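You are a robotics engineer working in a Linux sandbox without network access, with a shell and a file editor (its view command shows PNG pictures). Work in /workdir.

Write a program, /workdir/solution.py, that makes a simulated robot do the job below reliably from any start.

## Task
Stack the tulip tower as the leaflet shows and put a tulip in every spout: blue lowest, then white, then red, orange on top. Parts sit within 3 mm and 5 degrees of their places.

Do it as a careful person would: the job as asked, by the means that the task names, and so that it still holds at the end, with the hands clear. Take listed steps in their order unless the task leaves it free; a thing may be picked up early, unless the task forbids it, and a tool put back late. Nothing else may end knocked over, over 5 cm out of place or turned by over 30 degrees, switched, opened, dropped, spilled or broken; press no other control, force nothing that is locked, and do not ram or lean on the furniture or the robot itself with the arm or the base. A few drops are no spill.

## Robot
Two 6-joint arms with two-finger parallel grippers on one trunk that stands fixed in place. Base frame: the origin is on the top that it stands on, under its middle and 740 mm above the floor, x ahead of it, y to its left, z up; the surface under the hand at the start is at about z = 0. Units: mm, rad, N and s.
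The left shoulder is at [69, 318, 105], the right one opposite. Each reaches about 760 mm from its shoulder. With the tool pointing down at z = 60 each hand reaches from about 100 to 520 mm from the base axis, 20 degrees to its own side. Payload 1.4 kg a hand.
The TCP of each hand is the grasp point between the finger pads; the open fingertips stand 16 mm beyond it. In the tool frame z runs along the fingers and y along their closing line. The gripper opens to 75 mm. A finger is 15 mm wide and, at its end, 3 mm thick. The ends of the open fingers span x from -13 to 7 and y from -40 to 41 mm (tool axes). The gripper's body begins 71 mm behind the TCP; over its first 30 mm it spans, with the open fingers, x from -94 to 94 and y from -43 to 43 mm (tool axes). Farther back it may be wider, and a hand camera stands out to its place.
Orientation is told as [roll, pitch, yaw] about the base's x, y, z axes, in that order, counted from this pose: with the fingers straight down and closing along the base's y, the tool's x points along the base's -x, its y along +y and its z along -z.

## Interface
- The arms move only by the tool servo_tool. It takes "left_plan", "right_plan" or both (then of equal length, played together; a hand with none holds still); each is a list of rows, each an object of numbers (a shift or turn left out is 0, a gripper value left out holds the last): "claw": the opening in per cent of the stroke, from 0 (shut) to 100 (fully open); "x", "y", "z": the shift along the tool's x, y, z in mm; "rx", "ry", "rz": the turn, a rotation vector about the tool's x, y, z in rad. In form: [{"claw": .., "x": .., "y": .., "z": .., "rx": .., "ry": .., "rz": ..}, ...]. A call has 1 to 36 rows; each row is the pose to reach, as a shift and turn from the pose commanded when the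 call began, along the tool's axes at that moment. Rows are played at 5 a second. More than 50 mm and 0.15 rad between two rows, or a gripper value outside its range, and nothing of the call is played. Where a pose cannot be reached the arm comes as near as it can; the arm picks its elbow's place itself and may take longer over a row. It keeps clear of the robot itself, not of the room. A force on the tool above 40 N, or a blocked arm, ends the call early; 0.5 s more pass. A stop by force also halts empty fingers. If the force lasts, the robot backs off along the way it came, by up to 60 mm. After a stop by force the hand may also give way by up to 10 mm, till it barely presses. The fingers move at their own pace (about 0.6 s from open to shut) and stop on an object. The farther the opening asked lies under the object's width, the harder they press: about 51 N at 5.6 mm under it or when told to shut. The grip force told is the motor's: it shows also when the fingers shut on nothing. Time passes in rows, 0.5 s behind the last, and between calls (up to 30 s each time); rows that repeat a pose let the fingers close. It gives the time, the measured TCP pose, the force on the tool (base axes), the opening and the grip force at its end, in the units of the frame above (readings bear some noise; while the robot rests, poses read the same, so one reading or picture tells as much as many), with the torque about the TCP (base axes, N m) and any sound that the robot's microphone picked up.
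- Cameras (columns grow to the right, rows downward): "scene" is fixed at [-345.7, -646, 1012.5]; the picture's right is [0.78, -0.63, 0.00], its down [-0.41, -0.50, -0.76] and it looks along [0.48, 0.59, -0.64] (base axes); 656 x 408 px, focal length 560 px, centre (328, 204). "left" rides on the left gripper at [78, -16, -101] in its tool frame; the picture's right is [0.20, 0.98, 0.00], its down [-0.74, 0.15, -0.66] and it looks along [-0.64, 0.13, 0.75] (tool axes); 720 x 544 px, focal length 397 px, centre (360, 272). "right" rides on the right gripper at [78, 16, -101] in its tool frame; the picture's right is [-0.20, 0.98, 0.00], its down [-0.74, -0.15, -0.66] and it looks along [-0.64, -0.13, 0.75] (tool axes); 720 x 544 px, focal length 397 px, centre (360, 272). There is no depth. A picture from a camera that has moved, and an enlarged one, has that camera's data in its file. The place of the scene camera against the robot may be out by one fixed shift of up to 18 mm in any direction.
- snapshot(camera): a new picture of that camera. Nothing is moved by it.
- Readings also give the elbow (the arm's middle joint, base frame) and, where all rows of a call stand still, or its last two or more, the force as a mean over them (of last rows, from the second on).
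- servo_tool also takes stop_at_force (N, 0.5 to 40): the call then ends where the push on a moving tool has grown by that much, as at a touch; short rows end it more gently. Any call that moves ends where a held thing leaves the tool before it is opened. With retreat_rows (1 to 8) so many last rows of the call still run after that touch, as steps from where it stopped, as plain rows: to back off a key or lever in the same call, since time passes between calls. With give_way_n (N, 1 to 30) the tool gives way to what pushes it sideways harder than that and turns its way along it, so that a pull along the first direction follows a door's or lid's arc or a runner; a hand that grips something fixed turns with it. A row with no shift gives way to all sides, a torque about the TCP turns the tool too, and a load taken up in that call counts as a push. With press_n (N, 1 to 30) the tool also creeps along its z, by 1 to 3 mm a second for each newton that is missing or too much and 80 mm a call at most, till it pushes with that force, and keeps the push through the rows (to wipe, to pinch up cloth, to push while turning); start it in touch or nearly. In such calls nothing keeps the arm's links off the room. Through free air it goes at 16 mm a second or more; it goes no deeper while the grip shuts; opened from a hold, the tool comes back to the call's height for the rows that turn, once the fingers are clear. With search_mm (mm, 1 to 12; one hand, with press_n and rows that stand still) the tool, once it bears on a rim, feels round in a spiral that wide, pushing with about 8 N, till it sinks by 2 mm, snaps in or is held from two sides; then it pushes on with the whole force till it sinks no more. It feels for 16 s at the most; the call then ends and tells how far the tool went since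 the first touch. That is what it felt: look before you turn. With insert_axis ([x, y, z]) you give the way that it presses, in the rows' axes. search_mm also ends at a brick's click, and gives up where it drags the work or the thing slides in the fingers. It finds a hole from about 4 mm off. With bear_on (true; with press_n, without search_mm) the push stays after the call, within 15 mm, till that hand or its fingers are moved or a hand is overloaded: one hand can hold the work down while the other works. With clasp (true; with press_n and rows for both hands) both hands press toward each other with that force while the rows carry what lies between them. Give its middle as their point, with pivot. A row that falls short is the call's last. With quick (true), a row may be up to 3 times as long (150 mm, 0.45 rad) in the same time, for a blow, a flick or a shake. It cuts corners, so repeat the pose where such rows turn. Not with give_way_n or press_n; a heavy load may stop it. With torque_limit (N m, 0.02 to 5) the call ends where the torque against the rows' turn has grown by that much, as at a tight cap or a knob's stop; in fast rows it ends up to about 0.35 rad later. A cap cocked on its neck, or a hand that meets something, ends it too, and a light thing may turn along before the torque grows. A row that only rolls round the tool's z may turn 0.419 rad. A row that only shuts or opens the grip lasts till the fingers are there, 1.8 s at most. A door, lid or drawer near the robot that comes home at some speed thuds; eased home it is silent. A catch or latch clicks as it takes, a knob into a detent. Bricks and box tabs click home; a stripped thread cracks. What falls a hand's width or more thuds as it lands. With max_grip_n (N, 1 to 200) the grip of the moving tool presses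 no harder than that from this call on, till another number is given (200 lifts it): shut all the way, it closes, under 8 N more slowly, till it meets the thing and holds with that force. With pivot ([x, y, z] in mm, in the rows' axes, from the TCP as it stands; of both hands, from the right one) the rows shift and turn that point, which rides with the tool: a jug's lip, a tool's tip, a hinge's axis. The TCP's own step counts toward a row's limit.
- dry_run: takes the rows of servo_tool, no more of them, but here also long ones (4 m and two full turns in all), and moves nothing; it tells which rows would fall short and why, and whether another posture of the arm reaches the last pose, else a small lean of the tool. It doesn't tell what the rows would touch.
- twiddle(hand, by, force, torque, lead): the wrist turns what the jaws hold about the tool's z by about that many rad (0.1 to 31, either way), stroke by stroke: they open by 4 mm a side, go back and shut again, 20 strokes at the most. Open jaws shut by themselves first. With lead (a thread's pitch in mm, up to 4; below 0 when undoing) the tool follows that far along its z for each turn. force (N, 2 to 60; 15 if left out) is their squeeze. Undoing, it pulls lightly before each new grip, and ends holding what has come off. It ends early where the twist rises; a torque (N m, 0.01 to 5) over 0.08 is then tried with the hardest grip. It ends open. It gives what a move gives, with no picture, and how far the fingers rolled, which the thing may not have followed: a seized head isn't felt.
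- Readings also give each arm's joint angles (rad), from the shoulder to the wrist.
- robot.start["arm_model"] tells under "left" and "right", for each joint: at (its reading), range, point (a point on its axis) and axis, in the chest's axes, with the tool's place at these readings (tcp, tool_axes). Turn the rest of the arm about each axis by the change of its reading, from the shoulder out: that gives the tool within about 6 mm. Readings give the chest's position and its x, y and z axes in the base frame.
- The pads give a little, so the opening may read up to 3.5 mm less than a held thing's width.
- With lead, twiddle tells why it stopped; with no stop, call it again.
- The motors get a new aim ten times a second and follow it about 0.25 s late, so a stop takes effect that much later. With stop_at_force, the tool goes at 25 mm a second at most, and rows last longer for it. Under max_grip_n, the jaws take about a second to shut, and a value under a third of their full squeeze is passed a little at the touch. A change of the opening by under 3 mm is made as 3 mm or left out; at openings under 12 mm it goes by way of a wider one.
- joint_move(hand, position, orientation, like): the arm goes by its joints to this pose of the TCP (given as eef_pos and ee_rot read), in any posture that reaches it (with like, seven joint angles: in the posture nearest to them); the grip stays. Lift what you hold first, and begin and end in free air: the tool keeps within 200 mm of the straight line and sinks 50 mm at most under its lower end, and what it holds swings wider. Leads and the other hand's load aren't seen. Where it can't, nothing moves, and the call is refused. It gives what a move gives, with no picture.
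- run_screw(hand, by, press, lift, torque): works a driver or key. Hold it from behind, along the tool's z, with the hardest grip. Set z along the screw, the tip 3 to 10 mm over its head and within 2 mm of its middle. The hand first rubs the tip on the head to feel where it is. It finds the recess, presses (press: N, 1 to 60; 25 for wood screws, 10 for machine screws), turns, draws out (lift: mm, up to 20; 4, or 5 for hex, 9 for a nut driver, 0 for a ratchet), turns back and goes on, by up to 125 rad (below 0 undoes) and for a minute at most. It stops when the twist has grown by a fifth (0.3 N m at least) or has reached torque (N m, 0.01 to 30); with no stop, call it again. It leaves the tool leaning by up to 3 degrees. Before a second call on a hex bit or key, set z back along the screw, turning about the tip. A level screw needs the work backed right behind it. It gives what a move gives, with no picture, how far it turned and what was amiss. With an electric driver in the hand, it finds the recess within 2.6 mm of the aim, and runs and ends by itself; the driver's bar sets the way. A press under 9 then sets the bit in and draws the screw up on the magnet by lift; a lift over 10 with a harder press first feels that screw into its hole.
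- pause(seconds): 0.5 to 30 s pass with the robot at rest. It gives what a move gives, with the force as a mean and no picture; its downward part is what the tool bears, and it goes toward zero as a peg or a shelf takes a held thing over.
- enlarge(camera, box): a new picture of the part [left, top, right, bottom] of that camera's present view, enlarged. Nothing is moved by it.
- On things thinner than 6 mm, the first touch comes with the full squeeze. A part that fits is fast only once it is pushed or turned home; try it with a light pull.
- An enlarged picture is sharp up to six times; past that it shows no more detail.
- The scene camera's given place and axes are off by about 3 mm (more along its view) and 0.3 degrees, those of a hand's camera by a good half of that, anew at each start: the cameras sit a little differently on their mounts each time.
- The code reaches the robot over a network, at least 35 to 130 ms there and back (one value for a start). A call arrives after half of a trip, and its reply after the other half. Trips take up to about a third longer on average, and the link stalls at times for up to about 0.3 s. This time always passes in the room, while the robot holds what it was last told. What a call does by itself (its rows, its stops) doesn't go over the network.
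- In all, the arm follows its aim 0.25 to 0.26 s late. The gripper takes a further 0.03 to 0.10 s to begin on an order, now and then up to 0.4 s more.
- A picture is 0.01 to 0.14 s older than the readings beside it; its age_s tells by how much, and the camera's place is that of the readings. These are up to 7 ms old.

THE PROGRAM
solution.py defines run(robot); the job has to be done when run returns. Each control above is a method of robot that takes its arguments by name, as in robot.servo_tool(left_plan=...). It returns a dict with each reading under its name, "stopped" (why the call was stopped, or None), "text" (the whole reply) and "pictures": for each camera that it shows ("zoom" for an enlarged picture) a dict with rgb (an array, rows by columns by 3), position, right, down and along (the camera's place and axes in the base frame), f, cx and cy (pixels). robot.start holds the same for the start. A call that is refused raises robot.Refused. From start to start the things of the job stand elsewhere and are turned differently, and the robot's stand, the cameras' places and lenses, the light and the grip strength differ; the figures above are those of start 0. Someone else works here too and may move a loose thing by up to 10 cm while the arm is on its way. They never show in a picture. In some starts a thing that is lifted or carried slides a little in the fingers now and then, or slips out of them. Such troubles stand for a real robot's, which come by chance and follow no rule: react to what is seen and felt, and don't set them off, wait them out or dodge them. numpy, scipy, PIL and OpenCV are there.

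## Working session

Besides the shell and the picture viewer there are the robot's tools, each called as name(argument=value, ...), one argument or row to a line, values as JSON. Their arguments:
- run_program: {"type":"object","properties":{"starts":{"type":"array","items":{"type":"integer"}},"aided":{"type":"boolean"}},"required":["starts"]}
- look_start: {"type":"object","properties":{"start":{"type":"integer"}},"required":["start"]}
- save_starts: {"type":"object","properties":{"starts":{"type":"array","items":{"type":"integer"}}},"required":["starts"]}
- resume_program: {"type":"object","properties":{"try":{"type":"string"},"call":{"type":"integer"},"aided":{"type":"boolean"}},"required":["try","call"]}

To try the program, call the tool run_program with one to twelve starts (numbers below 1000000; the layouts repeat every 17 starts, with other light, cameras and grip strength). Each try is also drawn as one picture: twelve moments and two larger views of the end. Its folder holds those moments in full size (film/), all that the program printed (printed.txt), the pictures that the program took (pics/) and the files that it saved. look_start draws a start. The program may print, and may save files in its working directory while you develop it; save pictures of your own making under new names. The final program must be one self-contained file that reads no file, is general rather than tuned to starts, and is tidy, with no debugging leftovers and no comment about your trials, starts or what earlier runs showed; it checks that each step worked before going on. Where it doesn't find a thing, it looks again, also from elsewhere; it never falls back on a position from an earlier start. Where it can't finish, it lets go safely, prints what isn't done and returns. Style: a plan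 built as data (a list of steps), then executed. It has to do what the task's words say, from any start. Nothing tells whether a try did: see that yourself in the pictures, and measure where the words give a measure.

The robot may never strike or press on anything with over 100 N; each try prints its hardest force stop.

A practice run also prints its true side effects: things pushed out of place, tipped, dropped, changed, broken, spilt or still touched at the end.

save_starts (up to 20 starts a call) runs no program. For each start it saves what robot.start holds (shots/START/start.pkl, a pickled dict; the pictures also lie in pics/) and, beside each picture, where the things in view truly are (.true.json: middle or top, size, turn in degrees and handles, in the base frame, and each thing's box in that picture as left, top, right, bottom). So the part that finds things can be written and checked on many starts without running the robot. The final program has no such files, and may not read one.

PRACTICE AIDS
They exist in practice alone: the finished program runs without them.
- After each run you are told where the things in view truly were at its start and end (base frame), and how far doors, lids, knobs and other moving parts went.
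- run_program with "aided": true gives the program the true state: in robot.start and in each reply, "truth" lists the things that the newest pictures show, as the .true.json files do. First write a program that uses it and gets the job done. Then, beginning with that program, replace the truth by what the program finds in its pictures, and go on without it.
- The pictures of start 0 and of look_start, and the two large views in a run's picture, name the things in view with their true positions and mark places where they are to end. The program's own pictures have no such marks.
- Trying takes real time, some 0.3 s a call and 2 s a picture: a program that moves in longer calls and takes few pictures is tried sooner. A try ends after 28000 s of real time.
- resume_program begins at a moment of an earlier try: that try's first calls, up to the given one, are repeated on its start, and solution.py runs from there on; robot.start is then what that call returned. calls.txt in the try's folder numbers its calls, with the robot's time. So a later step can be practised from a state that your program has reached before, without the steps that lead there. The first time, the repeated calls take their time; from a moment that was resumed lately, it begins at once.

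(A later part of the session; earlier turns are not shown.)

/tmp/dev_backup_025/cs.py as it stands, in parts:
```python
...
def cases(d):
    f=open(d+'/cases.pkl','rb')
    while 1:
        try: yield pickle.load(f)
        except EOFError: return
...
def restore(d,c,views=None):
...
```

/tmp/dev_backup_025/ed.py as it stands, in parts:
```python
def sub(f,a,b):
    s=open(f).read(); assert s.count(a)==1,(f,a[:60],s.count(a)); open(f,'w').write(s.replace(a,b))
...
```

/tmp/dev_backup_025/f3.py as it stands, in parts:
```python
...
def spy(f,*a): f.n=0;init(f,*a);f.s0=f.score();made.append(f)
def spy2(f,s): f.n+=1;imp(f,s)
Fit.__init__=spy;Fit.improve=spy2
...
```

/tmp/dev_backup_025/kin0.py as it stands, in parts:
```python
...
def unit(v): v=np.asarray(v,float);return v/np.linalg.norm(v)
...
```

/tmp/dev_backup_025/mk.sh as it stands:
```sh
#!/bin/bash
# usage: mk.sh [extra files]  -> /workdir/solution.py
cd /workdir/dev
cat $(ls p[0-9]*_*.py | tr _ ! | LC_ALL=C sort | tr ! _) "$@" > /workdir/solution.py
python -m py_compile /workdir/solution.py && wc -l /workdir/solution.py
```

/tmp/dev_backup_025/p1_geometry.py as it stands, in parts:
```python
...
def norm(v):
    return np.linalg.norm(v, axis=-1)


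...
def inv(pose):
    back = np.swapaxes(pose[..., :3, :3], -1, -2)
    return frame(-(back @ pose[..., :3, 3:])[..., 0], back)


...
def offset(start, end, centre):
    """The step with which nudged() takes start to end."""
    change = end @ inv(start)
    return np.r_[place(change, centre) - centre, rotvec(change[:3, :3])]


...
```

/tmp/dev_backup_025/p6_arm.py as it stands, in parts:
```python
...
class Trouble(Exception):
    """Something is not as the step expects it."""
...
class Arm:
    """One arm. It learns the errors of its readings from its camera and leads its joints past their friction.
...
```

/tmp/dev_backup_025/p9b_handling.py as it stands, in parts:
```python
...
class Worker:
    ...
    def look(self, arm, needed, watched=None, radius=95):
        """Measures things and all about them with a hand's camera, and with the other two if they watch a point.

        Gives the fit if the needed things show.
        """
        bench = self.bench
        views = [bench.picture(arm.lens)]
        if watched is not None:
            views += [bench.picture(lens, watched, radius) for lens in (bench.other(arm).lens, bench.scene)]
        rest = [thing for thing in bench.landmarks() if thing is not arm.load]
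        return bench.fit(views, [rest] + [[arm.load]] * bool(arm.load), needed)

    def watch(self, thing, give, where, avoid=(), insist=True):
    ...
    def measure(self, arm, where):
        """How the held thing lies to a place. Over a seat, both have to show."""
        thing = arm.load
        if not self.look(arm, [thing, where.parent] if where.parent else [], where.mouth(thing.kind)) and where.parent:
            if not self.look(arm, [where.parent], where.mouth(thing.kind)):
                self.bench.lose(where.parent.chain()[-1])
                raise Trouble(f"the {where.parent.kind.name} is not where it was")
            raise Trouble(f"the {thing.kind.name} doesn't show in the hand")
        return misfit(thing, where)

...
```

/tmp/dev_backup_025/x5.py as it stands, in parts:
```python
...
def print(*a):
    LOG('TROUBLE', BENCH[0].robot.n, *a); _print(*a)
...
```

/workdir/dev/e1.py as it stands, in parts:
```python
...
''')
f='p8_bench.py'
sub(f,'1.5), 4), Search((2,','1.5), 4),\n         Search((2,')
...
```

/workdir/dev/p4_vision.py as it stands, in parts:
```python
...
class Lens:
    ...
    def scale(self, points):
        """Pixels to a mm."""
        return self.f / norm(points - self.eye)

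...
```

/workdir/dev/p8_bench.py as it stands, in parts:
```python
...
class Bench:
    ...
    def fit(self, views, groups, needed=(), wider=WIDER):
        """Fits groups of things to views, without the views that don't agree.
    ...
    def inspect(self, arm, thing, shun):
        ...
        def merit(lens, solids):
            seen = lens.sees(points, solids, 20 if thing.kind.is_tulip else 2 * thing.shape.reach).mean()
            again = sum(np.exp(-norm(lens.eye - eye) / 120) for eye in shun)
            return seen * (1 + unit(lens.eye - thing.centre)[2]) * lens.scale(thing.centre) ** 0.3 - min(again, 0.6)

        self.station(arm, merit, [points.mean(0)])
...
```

```bash
cd /workdir/dev; export OMP_NUM_THREADS=1 OPENBLAS_NUM_THREADS=1; sed -i 's/def spy2(f,s): f.n+=1;imp(f,s)/def spy2(f,s,*a): f.n+=not a;imp(f,s,*a)/' f3.py; (timeout 560 python f3.py 1 ../runs/025_start14 > /tmp/a.txt & timeout 560 python f3.py 3 ../runs/025_start103 ../runs/023_start24 ../runs/023_start14 ../runs/021_start7 > /tmp/b.txt; wait); cut -c1-220 /tmp/a.txt /tmp/b.txt
```

```text
025_start14 16 ['orient', 'inspect'] old True new True ['r'] 0.65>0.71 r:0.71,0.00 []
025_start14 18 ['orient', 'inspect'] old True new True ['r'] 0.73>0.75 r:0.75,0.00 []
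025_start14 53 ['look', 'measure'] old False new True ['r', 'l', 's'] 0.47>0.61 r:0.59,0.00 l:0.59,0.00 s:0.64,0.00 []
025_start14 54 ['look', 'measure'] old True new True ['r', 'l', 's'] 0.47>0.61 r:0.58,0.00 l:0.59,0.00 s:0.64,0.00 []
025_start14 56 ['look', 'measure'] old True new True ['r', 'l', 's'] 0.49>0.61 r:0.58,0.00 l:0.59,0.00 s:0.63,0.00 []
025_start14 58 ['look', 'measure'] old False new True ['r', 'l', 's'] 0.47>0.62 r:0.59,0.00 l:0.60,0.00 s:0.64,0.00 []
025_start14 59 ['look', 'measure'] old True new True ['r', 'l', 's'] 0.47>0.61 r:0.58,0.00 l:0.59,0.00 s:0.64,0.00 []
025_start14 61 ['look', 'measure'] old True new True ['r', 'l', 's'] 0.48>0.61 r:0.58,0.00 l:0.60,0.00 s:0.62,0.00 []
025_start14 63 ['look', 'measure'] old False new True ['r', 'l'] 0.49>0.61 r:0.59,0.00 l:0.59,0.00 s:0.62,0.36 []
025_start14 64 ['look', 'measure'] old True new True ['r', 'l', 's'] 0.50>0.62 r:0.58,0.00 l:0.62,0.00 s:0.63,0.00 []
025_start14 65 ['look', 'measure'] old False new False  0.37>0.46 r:0.47,0.65 l:0.43,0.50 s:0.45,0.42 []
025_start14 66 ['look', 'measure'] old False new True ['l', 's'] 0.38>0.47 r:0.48,0.65 l:0.45,0.47 s:0.44,0.42 []
025_start14 75 ['look', 'measure'] old False new True ['r', 'l', 's'] 0.50>0.61 r:0.59,0.00 l:0.58,0.00 s:0.62,0.00 []
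025_start14 76 ['look', 'measure'] old True new True ['r', 'l', 's'] 0.49>0.60 r:0.59,0.00 l:0.58,0.00 s:0.62,0.35 []
025_start14 79 ['look', 'measure'] old True new True ['r', 'l', 's'] 0.50>0.61 r:0.57,0.00 l:0.60,0.00 s:0.64,0.00 []
025_start14 81 ['look', 'measure'] old False new True ['r', 'l'] 0.49>0.60 r:0.59,0.00 l:0.59,0.00 s:0.60,0.34 []
025_start14 82 ['look', 'measure'] old True new True ['r', 'l', 's'] 0.47>0.60 r:0.59,0.00 l:0.58,0.00 s:0.60,0.34 []
025_start14 85 ['look', 'measure'] old True new True ['r', 'l', 's'] 0.51>0.61 r:0.58,0.00 l:0.59,0.00 s:0.63,0.00 []
025_start14 87 ['look', 'measure'] old False new True ['r', 'l'] 0.52>0.59 r:0.58,0.00 l:0.59,0.00 s:0.58,0.34 []
025_start14 89 ['look', 'measure'] old True new True ['r', 'l', 's'] 0.47>0.59 r:0.59,0.00 l:0.56,0.00 s:0.58,0.34 []
025_start14 91 ['look', 'measure'] old True new True ['r'] 0.48>0.55 r:0.57,0.00 l:0.51,0.51 s:0.56,0.36 []
025_start14 93 ['look', 'measure'] old False new True ['r', 'l'] 0.49>0.59 r:0.58,0.00 l:0.59,0.00 s:0.57,0.34 []
025_start14 95 ['look', 'measure'] old True new True ['r', 'l', 's'] 0.45>0.58 r:0.58,0.00 l:0.56,0.00 s:0.57,0.34 []
025_start14 103 ['look', 'measure'] old True new True ['r', 'l', 's'] 0.49>0.62 r:0.58,0.00 l:0.62,0.00 s:0.65,0.00 []
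025_start14 105 ['look', 'measure'] old False new True ['r', 'l'] 0.47>0.60 r:0.60,0.00 l:0.58,0.00 s:0.60,0.37 []
025_start14 106 ['look', 'measure'] old True new True ['r', 'l', 's'] 0.47>0.62 r:0.60,0.00 l:0.61,0.00 s:0.62,0.34 []
025_start14 108 ['look', 'measure'] old True new True ['r', 'l', 's'] 0.51>0.61 r:0.58,0.00 l:0.60,0.00 s:0.64,0.00 []
025_start14 110 ['look', 'measure'] old False new True ['r', 'l'] 0.49>0.61 r:0.60,0.00 l:0.58,0.00 s:0.61,0.34 []
025_start14 111 ['look', 'measure'] old True new True ['r', 'l', 's'] 0.49>0.60 r:0.60,0.00 l:0.58,0.00 s:0.60,0.34 []
025_start14 114 ['look', 'measure'] old True new True ['r', 'l', 's'] 0.56>0.63 r:0.68,0.09 l:0.59,0.00 s:0.47,0.00 []
025_start14 n 97 wide 42 2.8s chi [  0.4    0.99   2.81 746.02]
25_start103 9 ['read_holder', '_r'] old True new True ['l', 's'] 0.74>0.74 l:0.71,0.18 s:0.77,0.11 [('spire', 'l', '0.25/60')]
25_start103 n 50 wide 7 1.7s chi [0.57 1.41 2.72 3.83]
023_start24 9 ['read_holder', 'survey'] old True new True ['r', 's'] 0.68>0.68 r:0.68,0.11 s:0.66,0.00 [('holde', 'r', '0.23/68')]
023_start24 n 52 wide 6 1.8s chi [0.58 1.46 2.11 5.97]
023_start14 51 ['look', 'measure'] old True new True ['r', 'l', 's'] 0.53>0.59 r:0.56,0.00 l:0.57,0.00 s:0.61,0.00 []
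023_start14 84 ['look', 'sight'] old False new True ['r'] 0.72>0.72 r:0.72,0.14 []
023_start14 n 36 wide 9 1.4s chi [0.7  1.58 3.36 5.44]
/021_start7 0 ['orient', 'inspect'] old True new True ['l'] 0.66>0.73 l:0.73,0.00 []
/021_start7 54 ['look', 'sight'] old True new True ['l'] 0.66>0.71 l:0.71,0.16 []
/021_start7 84 ['look', 'measure'] old True new True ['r', 'l', 's'] 0.74>0.75 r:0.75,0.00 l:0.00,0.00 s:0.73,0.00 []
/021_start7 138 ['look', 'measure'] old True new True ['l', 'r', 's'] 0.77>0.77 l:0.82,0.00 r:0.78,0.00 s:0.55,0.39 [('plint', 's', '0.29/64')]
/021_start7 n 59 wide 14 1.5s chi [0.41 1.09 1.87 4.42]
```

```bash
cd /workdir/dev; export OMP_NUM_THREADS=1 OPENBLAS_NUM_THREADS=1; cat p6_arm.py; head -30 ../runs/025_start14/dev.log | cut -c1-220
```

```text
# ---------------------------------------------------------------- an arm: where it truly is, and how to move it

class Trouble(Exception):
    """Something is not as the step expects it."""


USUAL_ANGLES = np.array([0, 0.3, -0.3, 0.7, 0, 0])
SAFE_ANGLES = np.array([(-2, -2, -1.15, -2, -1.35, -3), (2, 2, 2, 2, 1.35, 3)])
FRICTION_LEAD = np.array([6, 13, 14, 14, 12, 10]) / 1000
JERK = 0.002
STIFFNESS = np.array([80, 80, 80, 13, 10, 10]) * 1000.0
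GRIP_FORCE = 45
SURPRISE = 25
JOINT_SETS = np.array(list(itertools.product((0, 1), repeat=6)))[1:]
ERROR_SIZES = np.r_[[3 * DEG] * 6, [0.008] * 6, [0.006] * 6, [0.0015] * 6,
                    13, 13, 5, [0.3 * DEG] * 3, [2.5] * 3, [0.2 * DEG] * 3, [1.2] * 3, [0.25 * DEG] * 3]
OFFSETS, GAINS, BOWS, BACKLASH, STAND, WRIST_FIT, LOCAL = (slice(k, k + 6) for k in range(0, 42, 6))


def step_pose(step):
    return frame(step[..., :3], rot(step[..., 3:]))


def pose_step(pose):
    return np.concatenate([pose[..., :3, 3], rotvec(pose[..., :3, :3])], -1)


class Arm:
    """One arm. It learns the errors of its readings from its camera and leads its joints past their friction.

    Motor angles are those that are read and commanded; angles and poses are the true ones.
    """

    def __init__(self, robot, name):
        self.robot, self.name, self.side = robot, name, SIDES[name]
        self.shoulder = SHOULDER * [1, self.side, 1]
        ranges = np.array(robot.start["arm_model"][name]["range"])[JOINTS]
        self.limits = np.sort((ranges.T - JOINT_ZERO) * joint_signs(self.side), 0)
        self.errors, self.doubt = np.zeros(len(ERROR_SIZES)), np.diag(ERROR_SIZES ** 2)
        self.errors[BACKLASH] = -0.0012
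        self.way, self.sag, self.slack = np.zeros(6), np.zeros(6), FRICTION_LEAD.copy()
        self.tool = Body(self.told_pose(robot.start), pivot=np.zeros(3), play=spread(1.2, 0.25))
        self.camera = Body(inv(self.tool.local) @ camera_pose(robot.start["pictures"][name]), parent=self.tool)
        self.lens = Lens(name, robot.start["pictures"][name], self.camera)
        self.motors = self.aim = link_angles(self.side, self.tool.local)[0]
        self.load, self.hold, self.sore = None, 0.0, []
        self.read(robot.start)

    def told_pose(self, reply):
        turn = Rotation.from_euler("xyz", reply[self.name + "_ee_rot"]).as_matrix()
        return frame(reply[self.name + "_eef_pos"], turn @ TOOL_DOWN)

    def bend(self, motors, way, errors):
        out = motors - USUAL_ANGLES
        return errors[..., OFFSETS] + (errors[..., GAINS] + errors[..., BOWS] * out) * out + errors[..., BACKLASH] * way

    def motors_for(self, angles, way=0):
        return angles - self.bend(angles - self.errors[OFFSETS], way, self.errors)

    def frames(self, angles, errors=None):
        errors = self.errors if errors is None else errors
        frames = step_pose(errors[..., STAND])[..., None, :, :] @ link_frames(self.side, angles)
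        frames[:, 6] = frames[:, 6] @ step_pose(errors[..., WRIST_FIT] + errors[..., LOCAL])
        return frames

    def solve(self, poses, margin=0.0):
        """The angles for tool poses; NaN where they are out of reach or within margin of a joint's stop."""
        hand = step_pose(self.errors[WRIST_FIT] + self.errors[LOCAL])
        angles = link_angles(self.side, inv(step_pose(self.errors[STAND])) @ poses @ inv(hand))
        angles[~(self.leeway(angles) > margin)] = np.nan
        return angles

    def leeway(self, angles):
        """How far the nearest stop is; the arm's dead points count as stops."""
        motors = self.motors_for(angles)
        low, high = np.maximum(self.limits[0], SAFE_ANGLES[0]), np.minimum(self.limits[1], SAFE_ANGLES[1])
        pitch = np.cumsum(motors[..., 1:4], -1)
        out = (LINK_STEPS[1, 0] + UPPER_ARM * np.sin(pitch[..., 0]) + FOREARM[0] * np.cos(pitch[..., 1])
               + FOREARM[2] * np.sin(pitch[..., 1]) + WRIST * np.cos(pitch[..., 2]))
        return np.minimum(np.minimum(motors - low, high - motors).min(-1) - 0.02, (out - 40) / 200)

    def read(self, reply):
        motors = link_angles(self.side, self.told_pose(reply))[0]
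        keep = np.ones(len(ERROR_SIZES))
        keep[LOCAL] = np.exp(-norm(motors - self.motors) / 0.3)
        self.errors = self.errors * keep
        self.doubt = self.doubt * np.outer(keep, keep) + np.diag((1 - keep ** 2) * ERROR_SIZES ** 2)
        self.doubt[LOCAL, LOCAL] += spread(0.3, 0.05)
        self.motors, self.gap = motors, reply[self.name + "_finger_gap"]
        self.predict()

    def predict(self):
        tries = self.errors + np.r_[[0 * ERROR_SIZES], np.diag(ERROR_SIZES) * 1e-3]
        angles = self.motors + self.bend(self.motors, self.way, tries)
        frames = self.frames(angles, tries)
        self.angles, self.links, tools = angles[0], frames[0], frames[:, 6]
        steps = np.c_[tools[1:, :3, 3] - tools[0, :3, 3], rotvec(tools[1:, :3, :3] @ tools[0, :3, :3].T)]
        self.effects = steps.T / (ERROR_SIZES * 1e-3)
        self.tool.local, self.tool.doubt = tools[0], self.effects @ self.doubt @ self.effects.T

    def learn(self):
        """Takes over what a fit has found out about the tool's pose; a surprise puts the earlier lessons in doubt."""
        found, change = self.tool.local, offset(self.links[6], self.tool.local, self.links[6, :3, 3])
        if change @ np.linalg.solve(self.effects @ self.doubt @ self.effects.T, change) > SURPRISE:
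            self.doubt = self.doubt + np.diag((0.15 * ERROR_SIZES) ** 2)
        expected = self.effects @ self.doubt @ self.effects.T
        gain = self.doubt @ self.effects.T @ np.linalg.inv(expected)
        self.doubt = self.doubt - gain @ (expected - self.tool.doubt) @ gain.T
        for _ in range(2):
            self.errors = self.errors + gain @ offset(self.links[6], found, self.links[6, :3, 3])
            self.predict()

    def shapes(self, links=None):
        links = self.links if links is None else links
        return arm_shapes(self.side, links, self.gap)

    def bodies(self):
        back = inv(self.links[6])
        return [Body(back @ pose, shape=shape, parent=self.tool) for shape, pose in self.shapes()]

    @property
    def spare(self):
        """The extra room that the doubt about its place calls for."""
        return min(2 * np.sqrt(np.linalg.eigvalsh(self.tool.doubt[:3, :3])[-1]), 25)

    def take_command(self):
        """Makes the commanded pose known, by a joint move to where the hand is."""
        pose = link_frames(self.side, self.motors)[0, 6]
        self.aim, self.way, self.sag = self.motors, np.zeros(6), np.zeros(6)
        like = np.insert(self.motors * joint_signs(self.side) + JOINT_ZERO, 2, 0)
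        turn = Rotation.from_matrix(pose[:3, :3] @ TOOL_DOWN).as_euler("xyz")
        with contextlib.suppress(self.robot.Refused):
            self.robot.joint_move(hand=self.name, position=pose[:3, 3].tolist(), orientation=turn.tolist(),
                                  like=like.tolist())
        self.read(self.robot.pause(seconds=0.5))

    def rows(self, aims):
        """The rows of a call for commanded motor angles; their turns go on counting past half a turn."""
        poses = link_frames(self.side, np.r_[[self.aim], aims])[:, 6]
        steps = pose_step(inv(poses[0]) @ poses[1:])
        for before, turn in zip(steps[:, 3:], steps[1:, 3:]):
            turn[:] = min(turn, turn - 2 * np.pi * unit(turn), key=lambda option: norm(option - before))
        return [dict(zip(("x", "y", "z", "rx", "ry", "rz"), row)) for row in steps.tolist()]

    def allows(self, path):
        """Whether the robot's own controller would let the arm go along a path."""
        aims = self.motors_for(path[np.unique(np.linspace(0, len(path) - 1, 30).astype(int))])
        try:
            verdict = self.robot.dry_run(**{self.name + "_plan": self.rows(aims)})
        except self.robot.Refused:
            return False
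        return self.name + " hand would fall short" not in verdict

    def play(self, aims, opening=None, **options):
        """Plays rows of commanded motor angles, with more put between those that lie too far apart."""
        ends = np.r_[[self.aim], aims]
        poses = link_frames(self.side, ends)[:, 6]
        steps = pose_step(inv(poses[:-1]) @ poses[1:])
        counts = np.maximum(norm(steps[:, :3]) / 46, norm(steps[:, 3:]) / 0.135).astype(int) + 2
        aims = np.concatenate([np.linspace(*pair)[1:] for pair in zip(ends, ends[1:], counts)])
        while len(aims):
            rows = self.rows(aims[:36])
            rows = list(itertools.takewhile(lambda row: norm([row["rx"], row["ry"], row["rz"]]) < 2.4, rows))
            if opening is not None:
                rows = [dict(row, claw=float(np.clip(opening / OPEN_GAP * 100, 0, 100))) for row in rows]
            try:
                reply = self.robot.servo_tool(**{self.name + "_plan": rows}, **options)
            except self.robot.Refused as refusal:
                self.take_command()
                raise Trouble(f"the {self.name} arm refused: {refusal}") from None
            self.aim, aims = aims[len(rows) - 1], aims[len(rows):]
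            self.read(reply)
            if reply["stopped"] or "out of reach" in reply["text"] or abs(self.motors - self.aim).max() > 0.08:
                self.take_command()
                raise Trouble(f"the {self.name} arm stopped: {reply['stopped'] or 'it fell short'}")

    def jaws(self, opening):
        if abs(opening - self.gap) > 3:
            self.play(np.array([self.aim] * 2), opening, max_grip_n=GRIP_FORCE)

    def burden(self, path):
        """How far the load's weight holds each motor back, for rows of angles."""
        if not self.load:
            return 0
        tries = path[:, None] + 1e-3 * np.eye(7, 6)
        centre = np.r_[place(self.load.local, self.load.shape.middle), 1]
        heights = (self.frames(tries.reshape(-1, 6))[:, 6, 2] @ centre).reshape(-1, 7)
        return (heights[:, :6] - heights[:, 6:]) / 1e-3 * self.load.kind.weight / STIFFNESS

    def drive(self, path, opening=None, extra=0.0, free=True):
        """Goes through rows of angles with each moving motor ahead by its friction, and ends without that lead."""
        path = np.where(abs(path - self.angles).max(0) > 0.0015, path, self.angles)
        motors, ways, reached, way = [], [], self.angles, np.zeros(6)
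        for angles in path:
            going = abs(angles - reached) > 0.001
            way, reached = np.where(going, np.sign(angles - reached), way), np.where(going, angles, reached)
            self.way = np.where(going, way, self.way)
            motors.append(self.motors_for(reached, self.way))
            ways.append(way)
        aims = [self.motors + 0.6 * ways[0] * self.slack] + list(motors + np.array(ways) * (self.slack + extra))
        far = abs(motors[-1] - self.motors).max() > 0.15
        aims = np.array(aims + aims[-1:] * 2 + motors[-1:])
        self.play(aims + self.sag + self.burden(aims), opening)
        if free:
            short = np.clip(motors[-1] - self.motors, -0.015, 0.015) + way * extra
            self.sag = self.sag + (0.35 if far else 0.15) * short
            self.slack = np.clip(self.slack + 0.1 * short * way, 0.4 * FRICTION_LEAD, 2 * FRICTION_LEAD)

    def settle(self, pose, point, tolerance, axis=np.zeros(3)):
        """Trims the tool toward a pose with the few joints that help most, as the joints move by jerks.

        What counts is the error at a point, and less so along an axis if one is given.
        """
        weights = np.zeros((6, 6))
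        weights[:3] = (np.eye(3) - 0.6 * np.outer(axis, axis)) @ self.tool.lever(point[None])[0]
        weights[3:, 3:] = 40 * np.eye(3)
        owed = np.zeros(6)
        for _ in range(8):
            error = weights @ offset(self.tool.pose, pose, self.tool.anchor)
            if norm(error) < tolerance:
                break
            effects = weights @ self.effects[:, OFFSETS] * JOINT_SETS[:, None]
            changes = np.linalg.pinv(effects) @ error
            left = norm(error - (effects @ changes[..., None])[..., 0]) ** 2
            costs = left + np.sum((JERK * effects) ** 2, (1, 2)) + np.sum((15 * changes) ** 2, 1)
            change, before = changes[costs.argmin()], self.angles
            self.drive((before + change)[None], extra=np.maximum(owed * np.sign(change), 0))
            owed = np.where(abs(self.angles - before) < 0.5 * abs(change), owed + 0.002 * np.sign(change), 0)
        return norm(weights @ offset(self.tool.pose, pose, self.tool.anchor))

    def line(self, start, end, step):
        change = offset(start, end, start[:3, 3])
        count = int(max(norm(change[:3]), 250 * norm(change[3:])) / step) + 1
        return self.solve(np.array([blend(start, end, (k + 1) / count) for k in range(count)]))

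    def glide(self, pose, step=5.0, free=True, least=1.0):
        """Moves the tool straight to a pose, or a least share of the way, step mm a row; free if it touches nothing."""
        path = self.line(self.tool.pose, pose, step)
        within = np.cumprod(~np.isnan(path[:, 0])).astype(bool)
        if within.mean() < least:
            raise Trouble(f"the {self.name} arm can't reach")
        self.drive(path[within], free=free)
  recognise scene [ 660. -135.] 0.55 ('leaflet', array([587.8, -66.2,  -6.7]), 6) 0.3s
  recognise scene [405. 165.] 0.66 ('holder', array([379.3, 156.3,  -0. ]), 0) 1.2s
  recognise scene [ 390. -495.] 0.44 ('holder', array([ 348.6, -449.6,   -0. ]), 0) 0.6s
  recognise scene [ 348.7 -449.5] 0.44 ('holder', array([ 349.1, -450.3,   -0. ]), 0) 0.6s
  recognise scene [ 300. -450.] 0.42 ('holder', array([ 349.9, -450.4,   -0. ]), 0) 0.6s
  recognise scene [ 350.  -450.3] 0.42 ('holder', array([ 349.2, -450.5,   -0. ]), 0) 0.6s
  recognise scene [ 270. -120.] 0.37 ('plinth', array([ 323.1, -142.6,   -0. ]), 0) 2.0s
  recognise scene [ 323.1 -142.6] 0.37 ('plinth', array([ 322.5, -142.3,   -0. ]), 0) 1.9s
  recognise scene [210. 180.] 0.60 ('small tier', array([198.1, 194.7,  -0. ]), 0) 2.0s
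  recognise scene [ 270. -120.] 0.38 ('plinth', array([ 323.1, -142.6,   -0. ]), 0) 1.6s
  recognise scene [ 323.1 -142.6] 0.37 ('plinth', array([ 322.5, -142.3,   -0. ]), 0) 1.6s
  recognise scene [ 150. -165.] 0.44 ('large tier', array([ 152.2, -143.4,   -0. ]), 0) 1.6s
  recognise scene [ 152.2 -143.4] 0.44 ('large tier', array([ 152.1, -143.6,    0. ]), 0) 1.6s
  recognise scene [ 330. -105.] 0.37 ('plinth', array([ 322.4, -142.7,   -0. ]), 0) 1.6s
  recognise scene [ 322.4 -142.7] 0.37 ('plinth', array([ 322.5, -142.3,   -0. ]), 0) 1.6s
  recognise scene [ 270. -120.] 0.37 ('plinth', array([ 323.1, -142.6,   -0. ]), 0) 1.1s
  recognise scene [ 323.1 -142.6] 0.37 ('plinth', array([ 322.5, -142.3,   -0. ]), 0) 1.1s
  recognise scene [ 330. -105.] 0.37 ('plinth', array([ 322.4, -142.7,   -0. ]), 0) 1.1s
  recognise scene [ 322.4 -142.7] 0.37 ('plinth', array([ 322.5, -142.3,   -0. ]), 0) 1.0s
  recognise scene [ 270. -180.] 0.37 ('plinth', array([ 323.1, -142.1,   -0.1]), 0) 1.1s
  recognise scene [ 323.1 -142.1] 0.37 ('plinth', array([ 322.5, -142.3,   -0. ]), 0) 1.1s
  recognise scene [420.  15.] 0.50 ('spire', array([416.7,  21.2,  -0. ]), 0) 0.7s
  recognise scene [ 420. -315.] 0.45 ('medium tier', array([ 425.5, -313.6,    0. ]), 0) 0.4s
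  recognise scene [ 425.5 -313.6] 0.45 ('medium tier', array([ 425.5, -313.6,    0. ]), 0) 0.4s
  recognise scene [ 375. -285.] 0.42 ('medium tier', array([ 426.1, -314. ,    0. ]), 0) 0.3s
  recognise scene [ 426.1 -314. ] 0.42 ('medium tier', array([ 425.5, -313.7,    0. ]), 0) 0.4s
  recognise scene [ 465. -285.] 0.44 ('medium tier', array([ 425.1, -313.9,   -0. ]), 0) 0.4s
  recognise scene [ 425.1 -313.9] 0.44 ('medium tier', array([ 425.5, -313.6,    0. ]), 0) 0.4s
  fit 0 call 27 l:0.74/461 |  | l [-19.3   0.7  -0.8] [-0.7 -0.9 -0.5] 0.3s 
  fit 1 call 30 l:0.73/495 |  | l [ 0.3 -2.2 -4.3] [0.9 0.3 0.2] 0.6s 
```

```bash
cd /workdir/dev; export OMP_NUM_THREADS=1 OPENBLAS_NUM_THREADS=1; sed -n 31,62p ../runs/025_start14/dev.log | cut -c1-250
```

```text
  fit 2 call 33 l:0.74/722 |  0.5s 
  fit 3 call 36 r:0.68/559 |  | r [-19.6   5.6  -4.7] [ 0.6  0.7 -0.9] 0.4s 
  fit 4 call 40 r:0.68/846 | tulip:0.11/75 | r [1.9 0.  3.4] [-0.2 -0.2 -0.3] 0.5s 
  fit 5 call 44 r:0.65/380 |  | r [-1.7  1.6 -2.8] [-0.4  0.1  0.2] 0.4s 
  fit 6 call 48 l:0.67/628 | tulip:0.06/78 | l [-1.2  2.5  4.1] [ 0.2 -0.8  0.5] 0.3s 
  fit 7 call 49 l:0.67/634 s:0.74/770 | holde:0.67/136 tulip:0.07/160 0.7s 
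  fit 8 call 52 l:0.77/198 |  0.2s 
  fit 9 call 53 l:0.73/200 s:0.80/632 | holde:0.65/108 0.6s 
  fit 10 call 56 l:0.82/662 |  0.4s 
  fit 11 call 57 l:0.81/664 s:0.83/588 | holde:0.67/115 0.7s 
READ 13 calls ['blu', 'yel', 'red', 'whi', 'whi', 'blu', 'red']
  fit 12 call 61 r:0.71/701 |  0.5s 
  fit 13 call 62 r:0.71/710 s:0.80/721 | holde:0.58/129 0.8s 
  fit 14 call 65 r:0.72/437 |  0.3s 
  fit 15 call 66 r:0.73/441 s:0.84/677 | holde:0.55/109 0.6s 
  fit 16 call 69 r:0.65/430 | orang:0.16/48 | r [ 0.4  0.1 -2. ] [ 0.1 -0.1 -0. ] 0.3s 
  fit 16 call 69 r:0.71/412 |  0.8s WIDER
  fit 17 call 70 r:0.70/401 s:0.85/694 | holde:0.57/136 0.6s 
  fit 18 call 73 r:0.73/680 | white:0.37/65 | r [ 0.4 -0.2 -2.5] [ 0.4  0.4 -0.1] 0.3s 
  fit 18 call 73 r:0.75/664 |  | r [ 0.3 -0.6 -2.3] [ 0.6  0.4 -0.1] 0.9s WIDER
  fit 19 call 74 r:0.75/667 s:0.81/611 | holde:0.55/127 white:0.45/81 0.7s 
  fit 20 call 77 r:0.73/579 |  0.3s 
  fit 21 call 78 r:0.73/585 s:0.83/741 | holde:0.59/130 0.7s 
  fit 22 call 79 r:0.73/574 |  0.3s 
  fit 23 call 80 r:0.73/583 s:0.83/740 | holde:0.59/129 0.7s 
  fit 24 call 81 r:0.73/574 |  0.3s 
  fit 25 call 82 r:0.73/582 s:0.83/739 | holde:0.59/129 0.7s 
  fit 26 call 83 r:0.72/576 |  0.3s 
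  fit 27 call 84 r:0.73/580 s:0.83/738 | holde:0.59/129 0.7s 
READ 27 calls ['whi', 'red', 'blu', 'ora', 'red', 'blu', 'yel', 'whi']
ITEM large tier right 20 0+0 plinth call 84 cpu 100 real 312
  fit 28 call 89 r:0.54/556 | large:0.60/53 mediu:0.38/59 red t:0.24/70 white:0.30/48 | r [ 2.1 -2.3 -0.8] [-0.3 -0.1 -0.1] | large [-0.2  1.4 -0. ] [-0.  -0.  -0.1] 0.5s 
```

```bash
cd /workdir/dev; export OMP_NUM_THREADS=1 OPENBLAS_NUM_THREADS=1; cat > g4.py <<'E'
from cs import *
import sys
learn=Arm.learn
def lspy(a):
    st=offset(a.links[6],a.tool.local,a.links[6,:3,3]);chi=st@np.linalg.inv(a.effects@a.doubt@a.effects.T)@st
    if chi>15: print(c['k'],c['stack'],a.name,chi,st*(1,1,1,57,57,57),flush=True)
    learn(a)
Arm.learn=lspy
d=sys.argv[1]
for c in cases(d):
    if int(sys.argv[2])<=c['k']<int(sys.argv[3]):
        b,views,groups,needed=restore(d,c);b.surveyed=True
        r=b.fit(views,groups,needed)
E
python g4.py ../runs/025_start14 0 75 & python g4.py ../runs/025_start14 75 200; wait; sed -n 125,145p ../runs/025_start14/dev.log | cut -c1-250
```

```text
66 ['look', 'measure', '_m', 'give', 'carry'] right 746.0186402485944 [  4.85   2.71 -35.18  -1.16   0.2    0.28]
ITEM spire right 50 0+110 small tier call 229 cpu 195 real 771
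  fit 65 call 234 r:0.43/451 l:0.39/417 s:0.28/454 | small:0.61/305 spire:0.20/715 | spire [ 2.3  2.  -1.6] [-0.3  6.5 -0.7] | small [-0.5  0.9 -0.4] [-0.1  0.  -0.2] 1.4s 
  fit 65 REJECTED
  fit 66 call 237 r:0.43/451 l:0.40/447 s:0.29/463 | small:0.61/305 spire:0.21/744 | small [-0.5  1.2 -0.4] [-0.1  0.1 -0.3] 1.3s 
  fit 66 REJECTED
TROUBLE 237 Trying again, as the small tier is not where it was.
  recognise scene [ 285. -105.] 0.36 ('plinth', array([ 322.5, -147.1,   -0. ]), 0) 1.0s
  recognise scene [ 322.4 -147.2] 0.34 ('plinth', array([ 322.1, -146.7,   -0. ]), 0) 0.8s
  recognise scene [ 360. -180.] 0.35 ('plinth', array([ 321.7, -146.5,   -0. ]), 0) 0.9s
  recognise scene [ 321.6 -146.6] 0.36 ('plinth', array([ 322.2, -146.9,   -0. ]), 0) 0.8s
  recognise scene [180. -90.] 0.12 ('plinth', array([259. , -92.4,  -0. ]), 0) 1.1s
ITEM spire right 50 0+0 None call 243 cpu 216 real 837
  fit 67 call 248 r:0.57/589 l:0.59/250 s:0.48/271 | holde:0.36/64 1.0s 
   misfit [ 5.5 21.5  8.7]
  fit 68 call 253 r:0.61/504 l:0.61/317 s:0.45/189 |  1.2s 
   misfit [ 1.7 17.6  0.8]
  fit 69 call 258 r:0.62/534 l:0.57/324 s:0.48/180 | holde:0.38/68 1.1s 
   misfit [2.7 2.1 1. ]
  fit 70 call 263 r:0.75/491 l:0.61/141 s:0.66/263 | spire:0.67/469 | spire [1.3 0.3 0.6] [-0. -0. -1.] 1.0s 
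   after arm spire [1.4 0.6 0. ]
ITEM spire right 40 0+5 small tier call 263 cpu 234 real 924
```

```bash
cd /workdir/dev; export OMP_NUM_THREADS=1 OPENBLAS_NUM_THREADS=1; cat > /tmp/e.py <<'E'
from ed import *
sub('p8_bench.py','''            again = sum(np.exp(-norm(lens.eye - eye) / 120) for eye in shun)
            return seen * (1 + unit(lens.eye - thing.centre)[2]) * lens.scale(thing.centre) ** 0.3 - min(again, 0.6)
''','''            again = max((np.exp(-norm(lens.eye - eye) / 120) for eye in shun), default=0)
            return seen * (1 + unit(lens.eye - thing.centre)[2]) * lens.scale(thing.centre) ** 0.3 - 1.2 * again
''')
sub('p9b_handling.py','''        return bench.fit(views, [rest] + [[arm.load]] * bool(arm.load), needed)
''','''        held = arm.load and (arm.load in needed or not needed)
        return bench.fit(views, [rest, [arm.load]] if held else [rest], needed)
''')
sub('p9b_handling.py','''            raise Trouble(f"the {thing.kind.name} doesn't show in the hand")
''','''            thing.doubt = thing.doubt + 6 * thing.play
            raise Trouble(f"the {thing.kind.name} doesn't show in the hand")
''')
E
PYTHONPATH=. python /tmp/e.py; ./mk.sh z_dev.py x5.py; cd /tmp/smoke; rm -rf *; python /tmp/smoke.py /workdir/runs/025_start14 36; tail -n 5 dev.log | cut -c1-200
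```

```text
2339 /workdir/solution.py
DIVERGED at 33 snapshot joint_move
end at 32
hello
  recognise scene [ 425.1 -313.9] 0.44 ('medium tier', array([ 425.5, -313.6,    0. ]), 0) 0.4s
  fit 0 call 27 l:0.74/461 |  | l [-19.3   0.7  -0.8] [-0.7 -0.9 -0.5] 0.3s 
  fit 1 call 30 l:0.73/495 |  | l [ 0.3 -2.2 -4.3] [0.9 0.3 0.2] 0.5s 
END cpu 38 real 37
TROUBLE 32 hello
```

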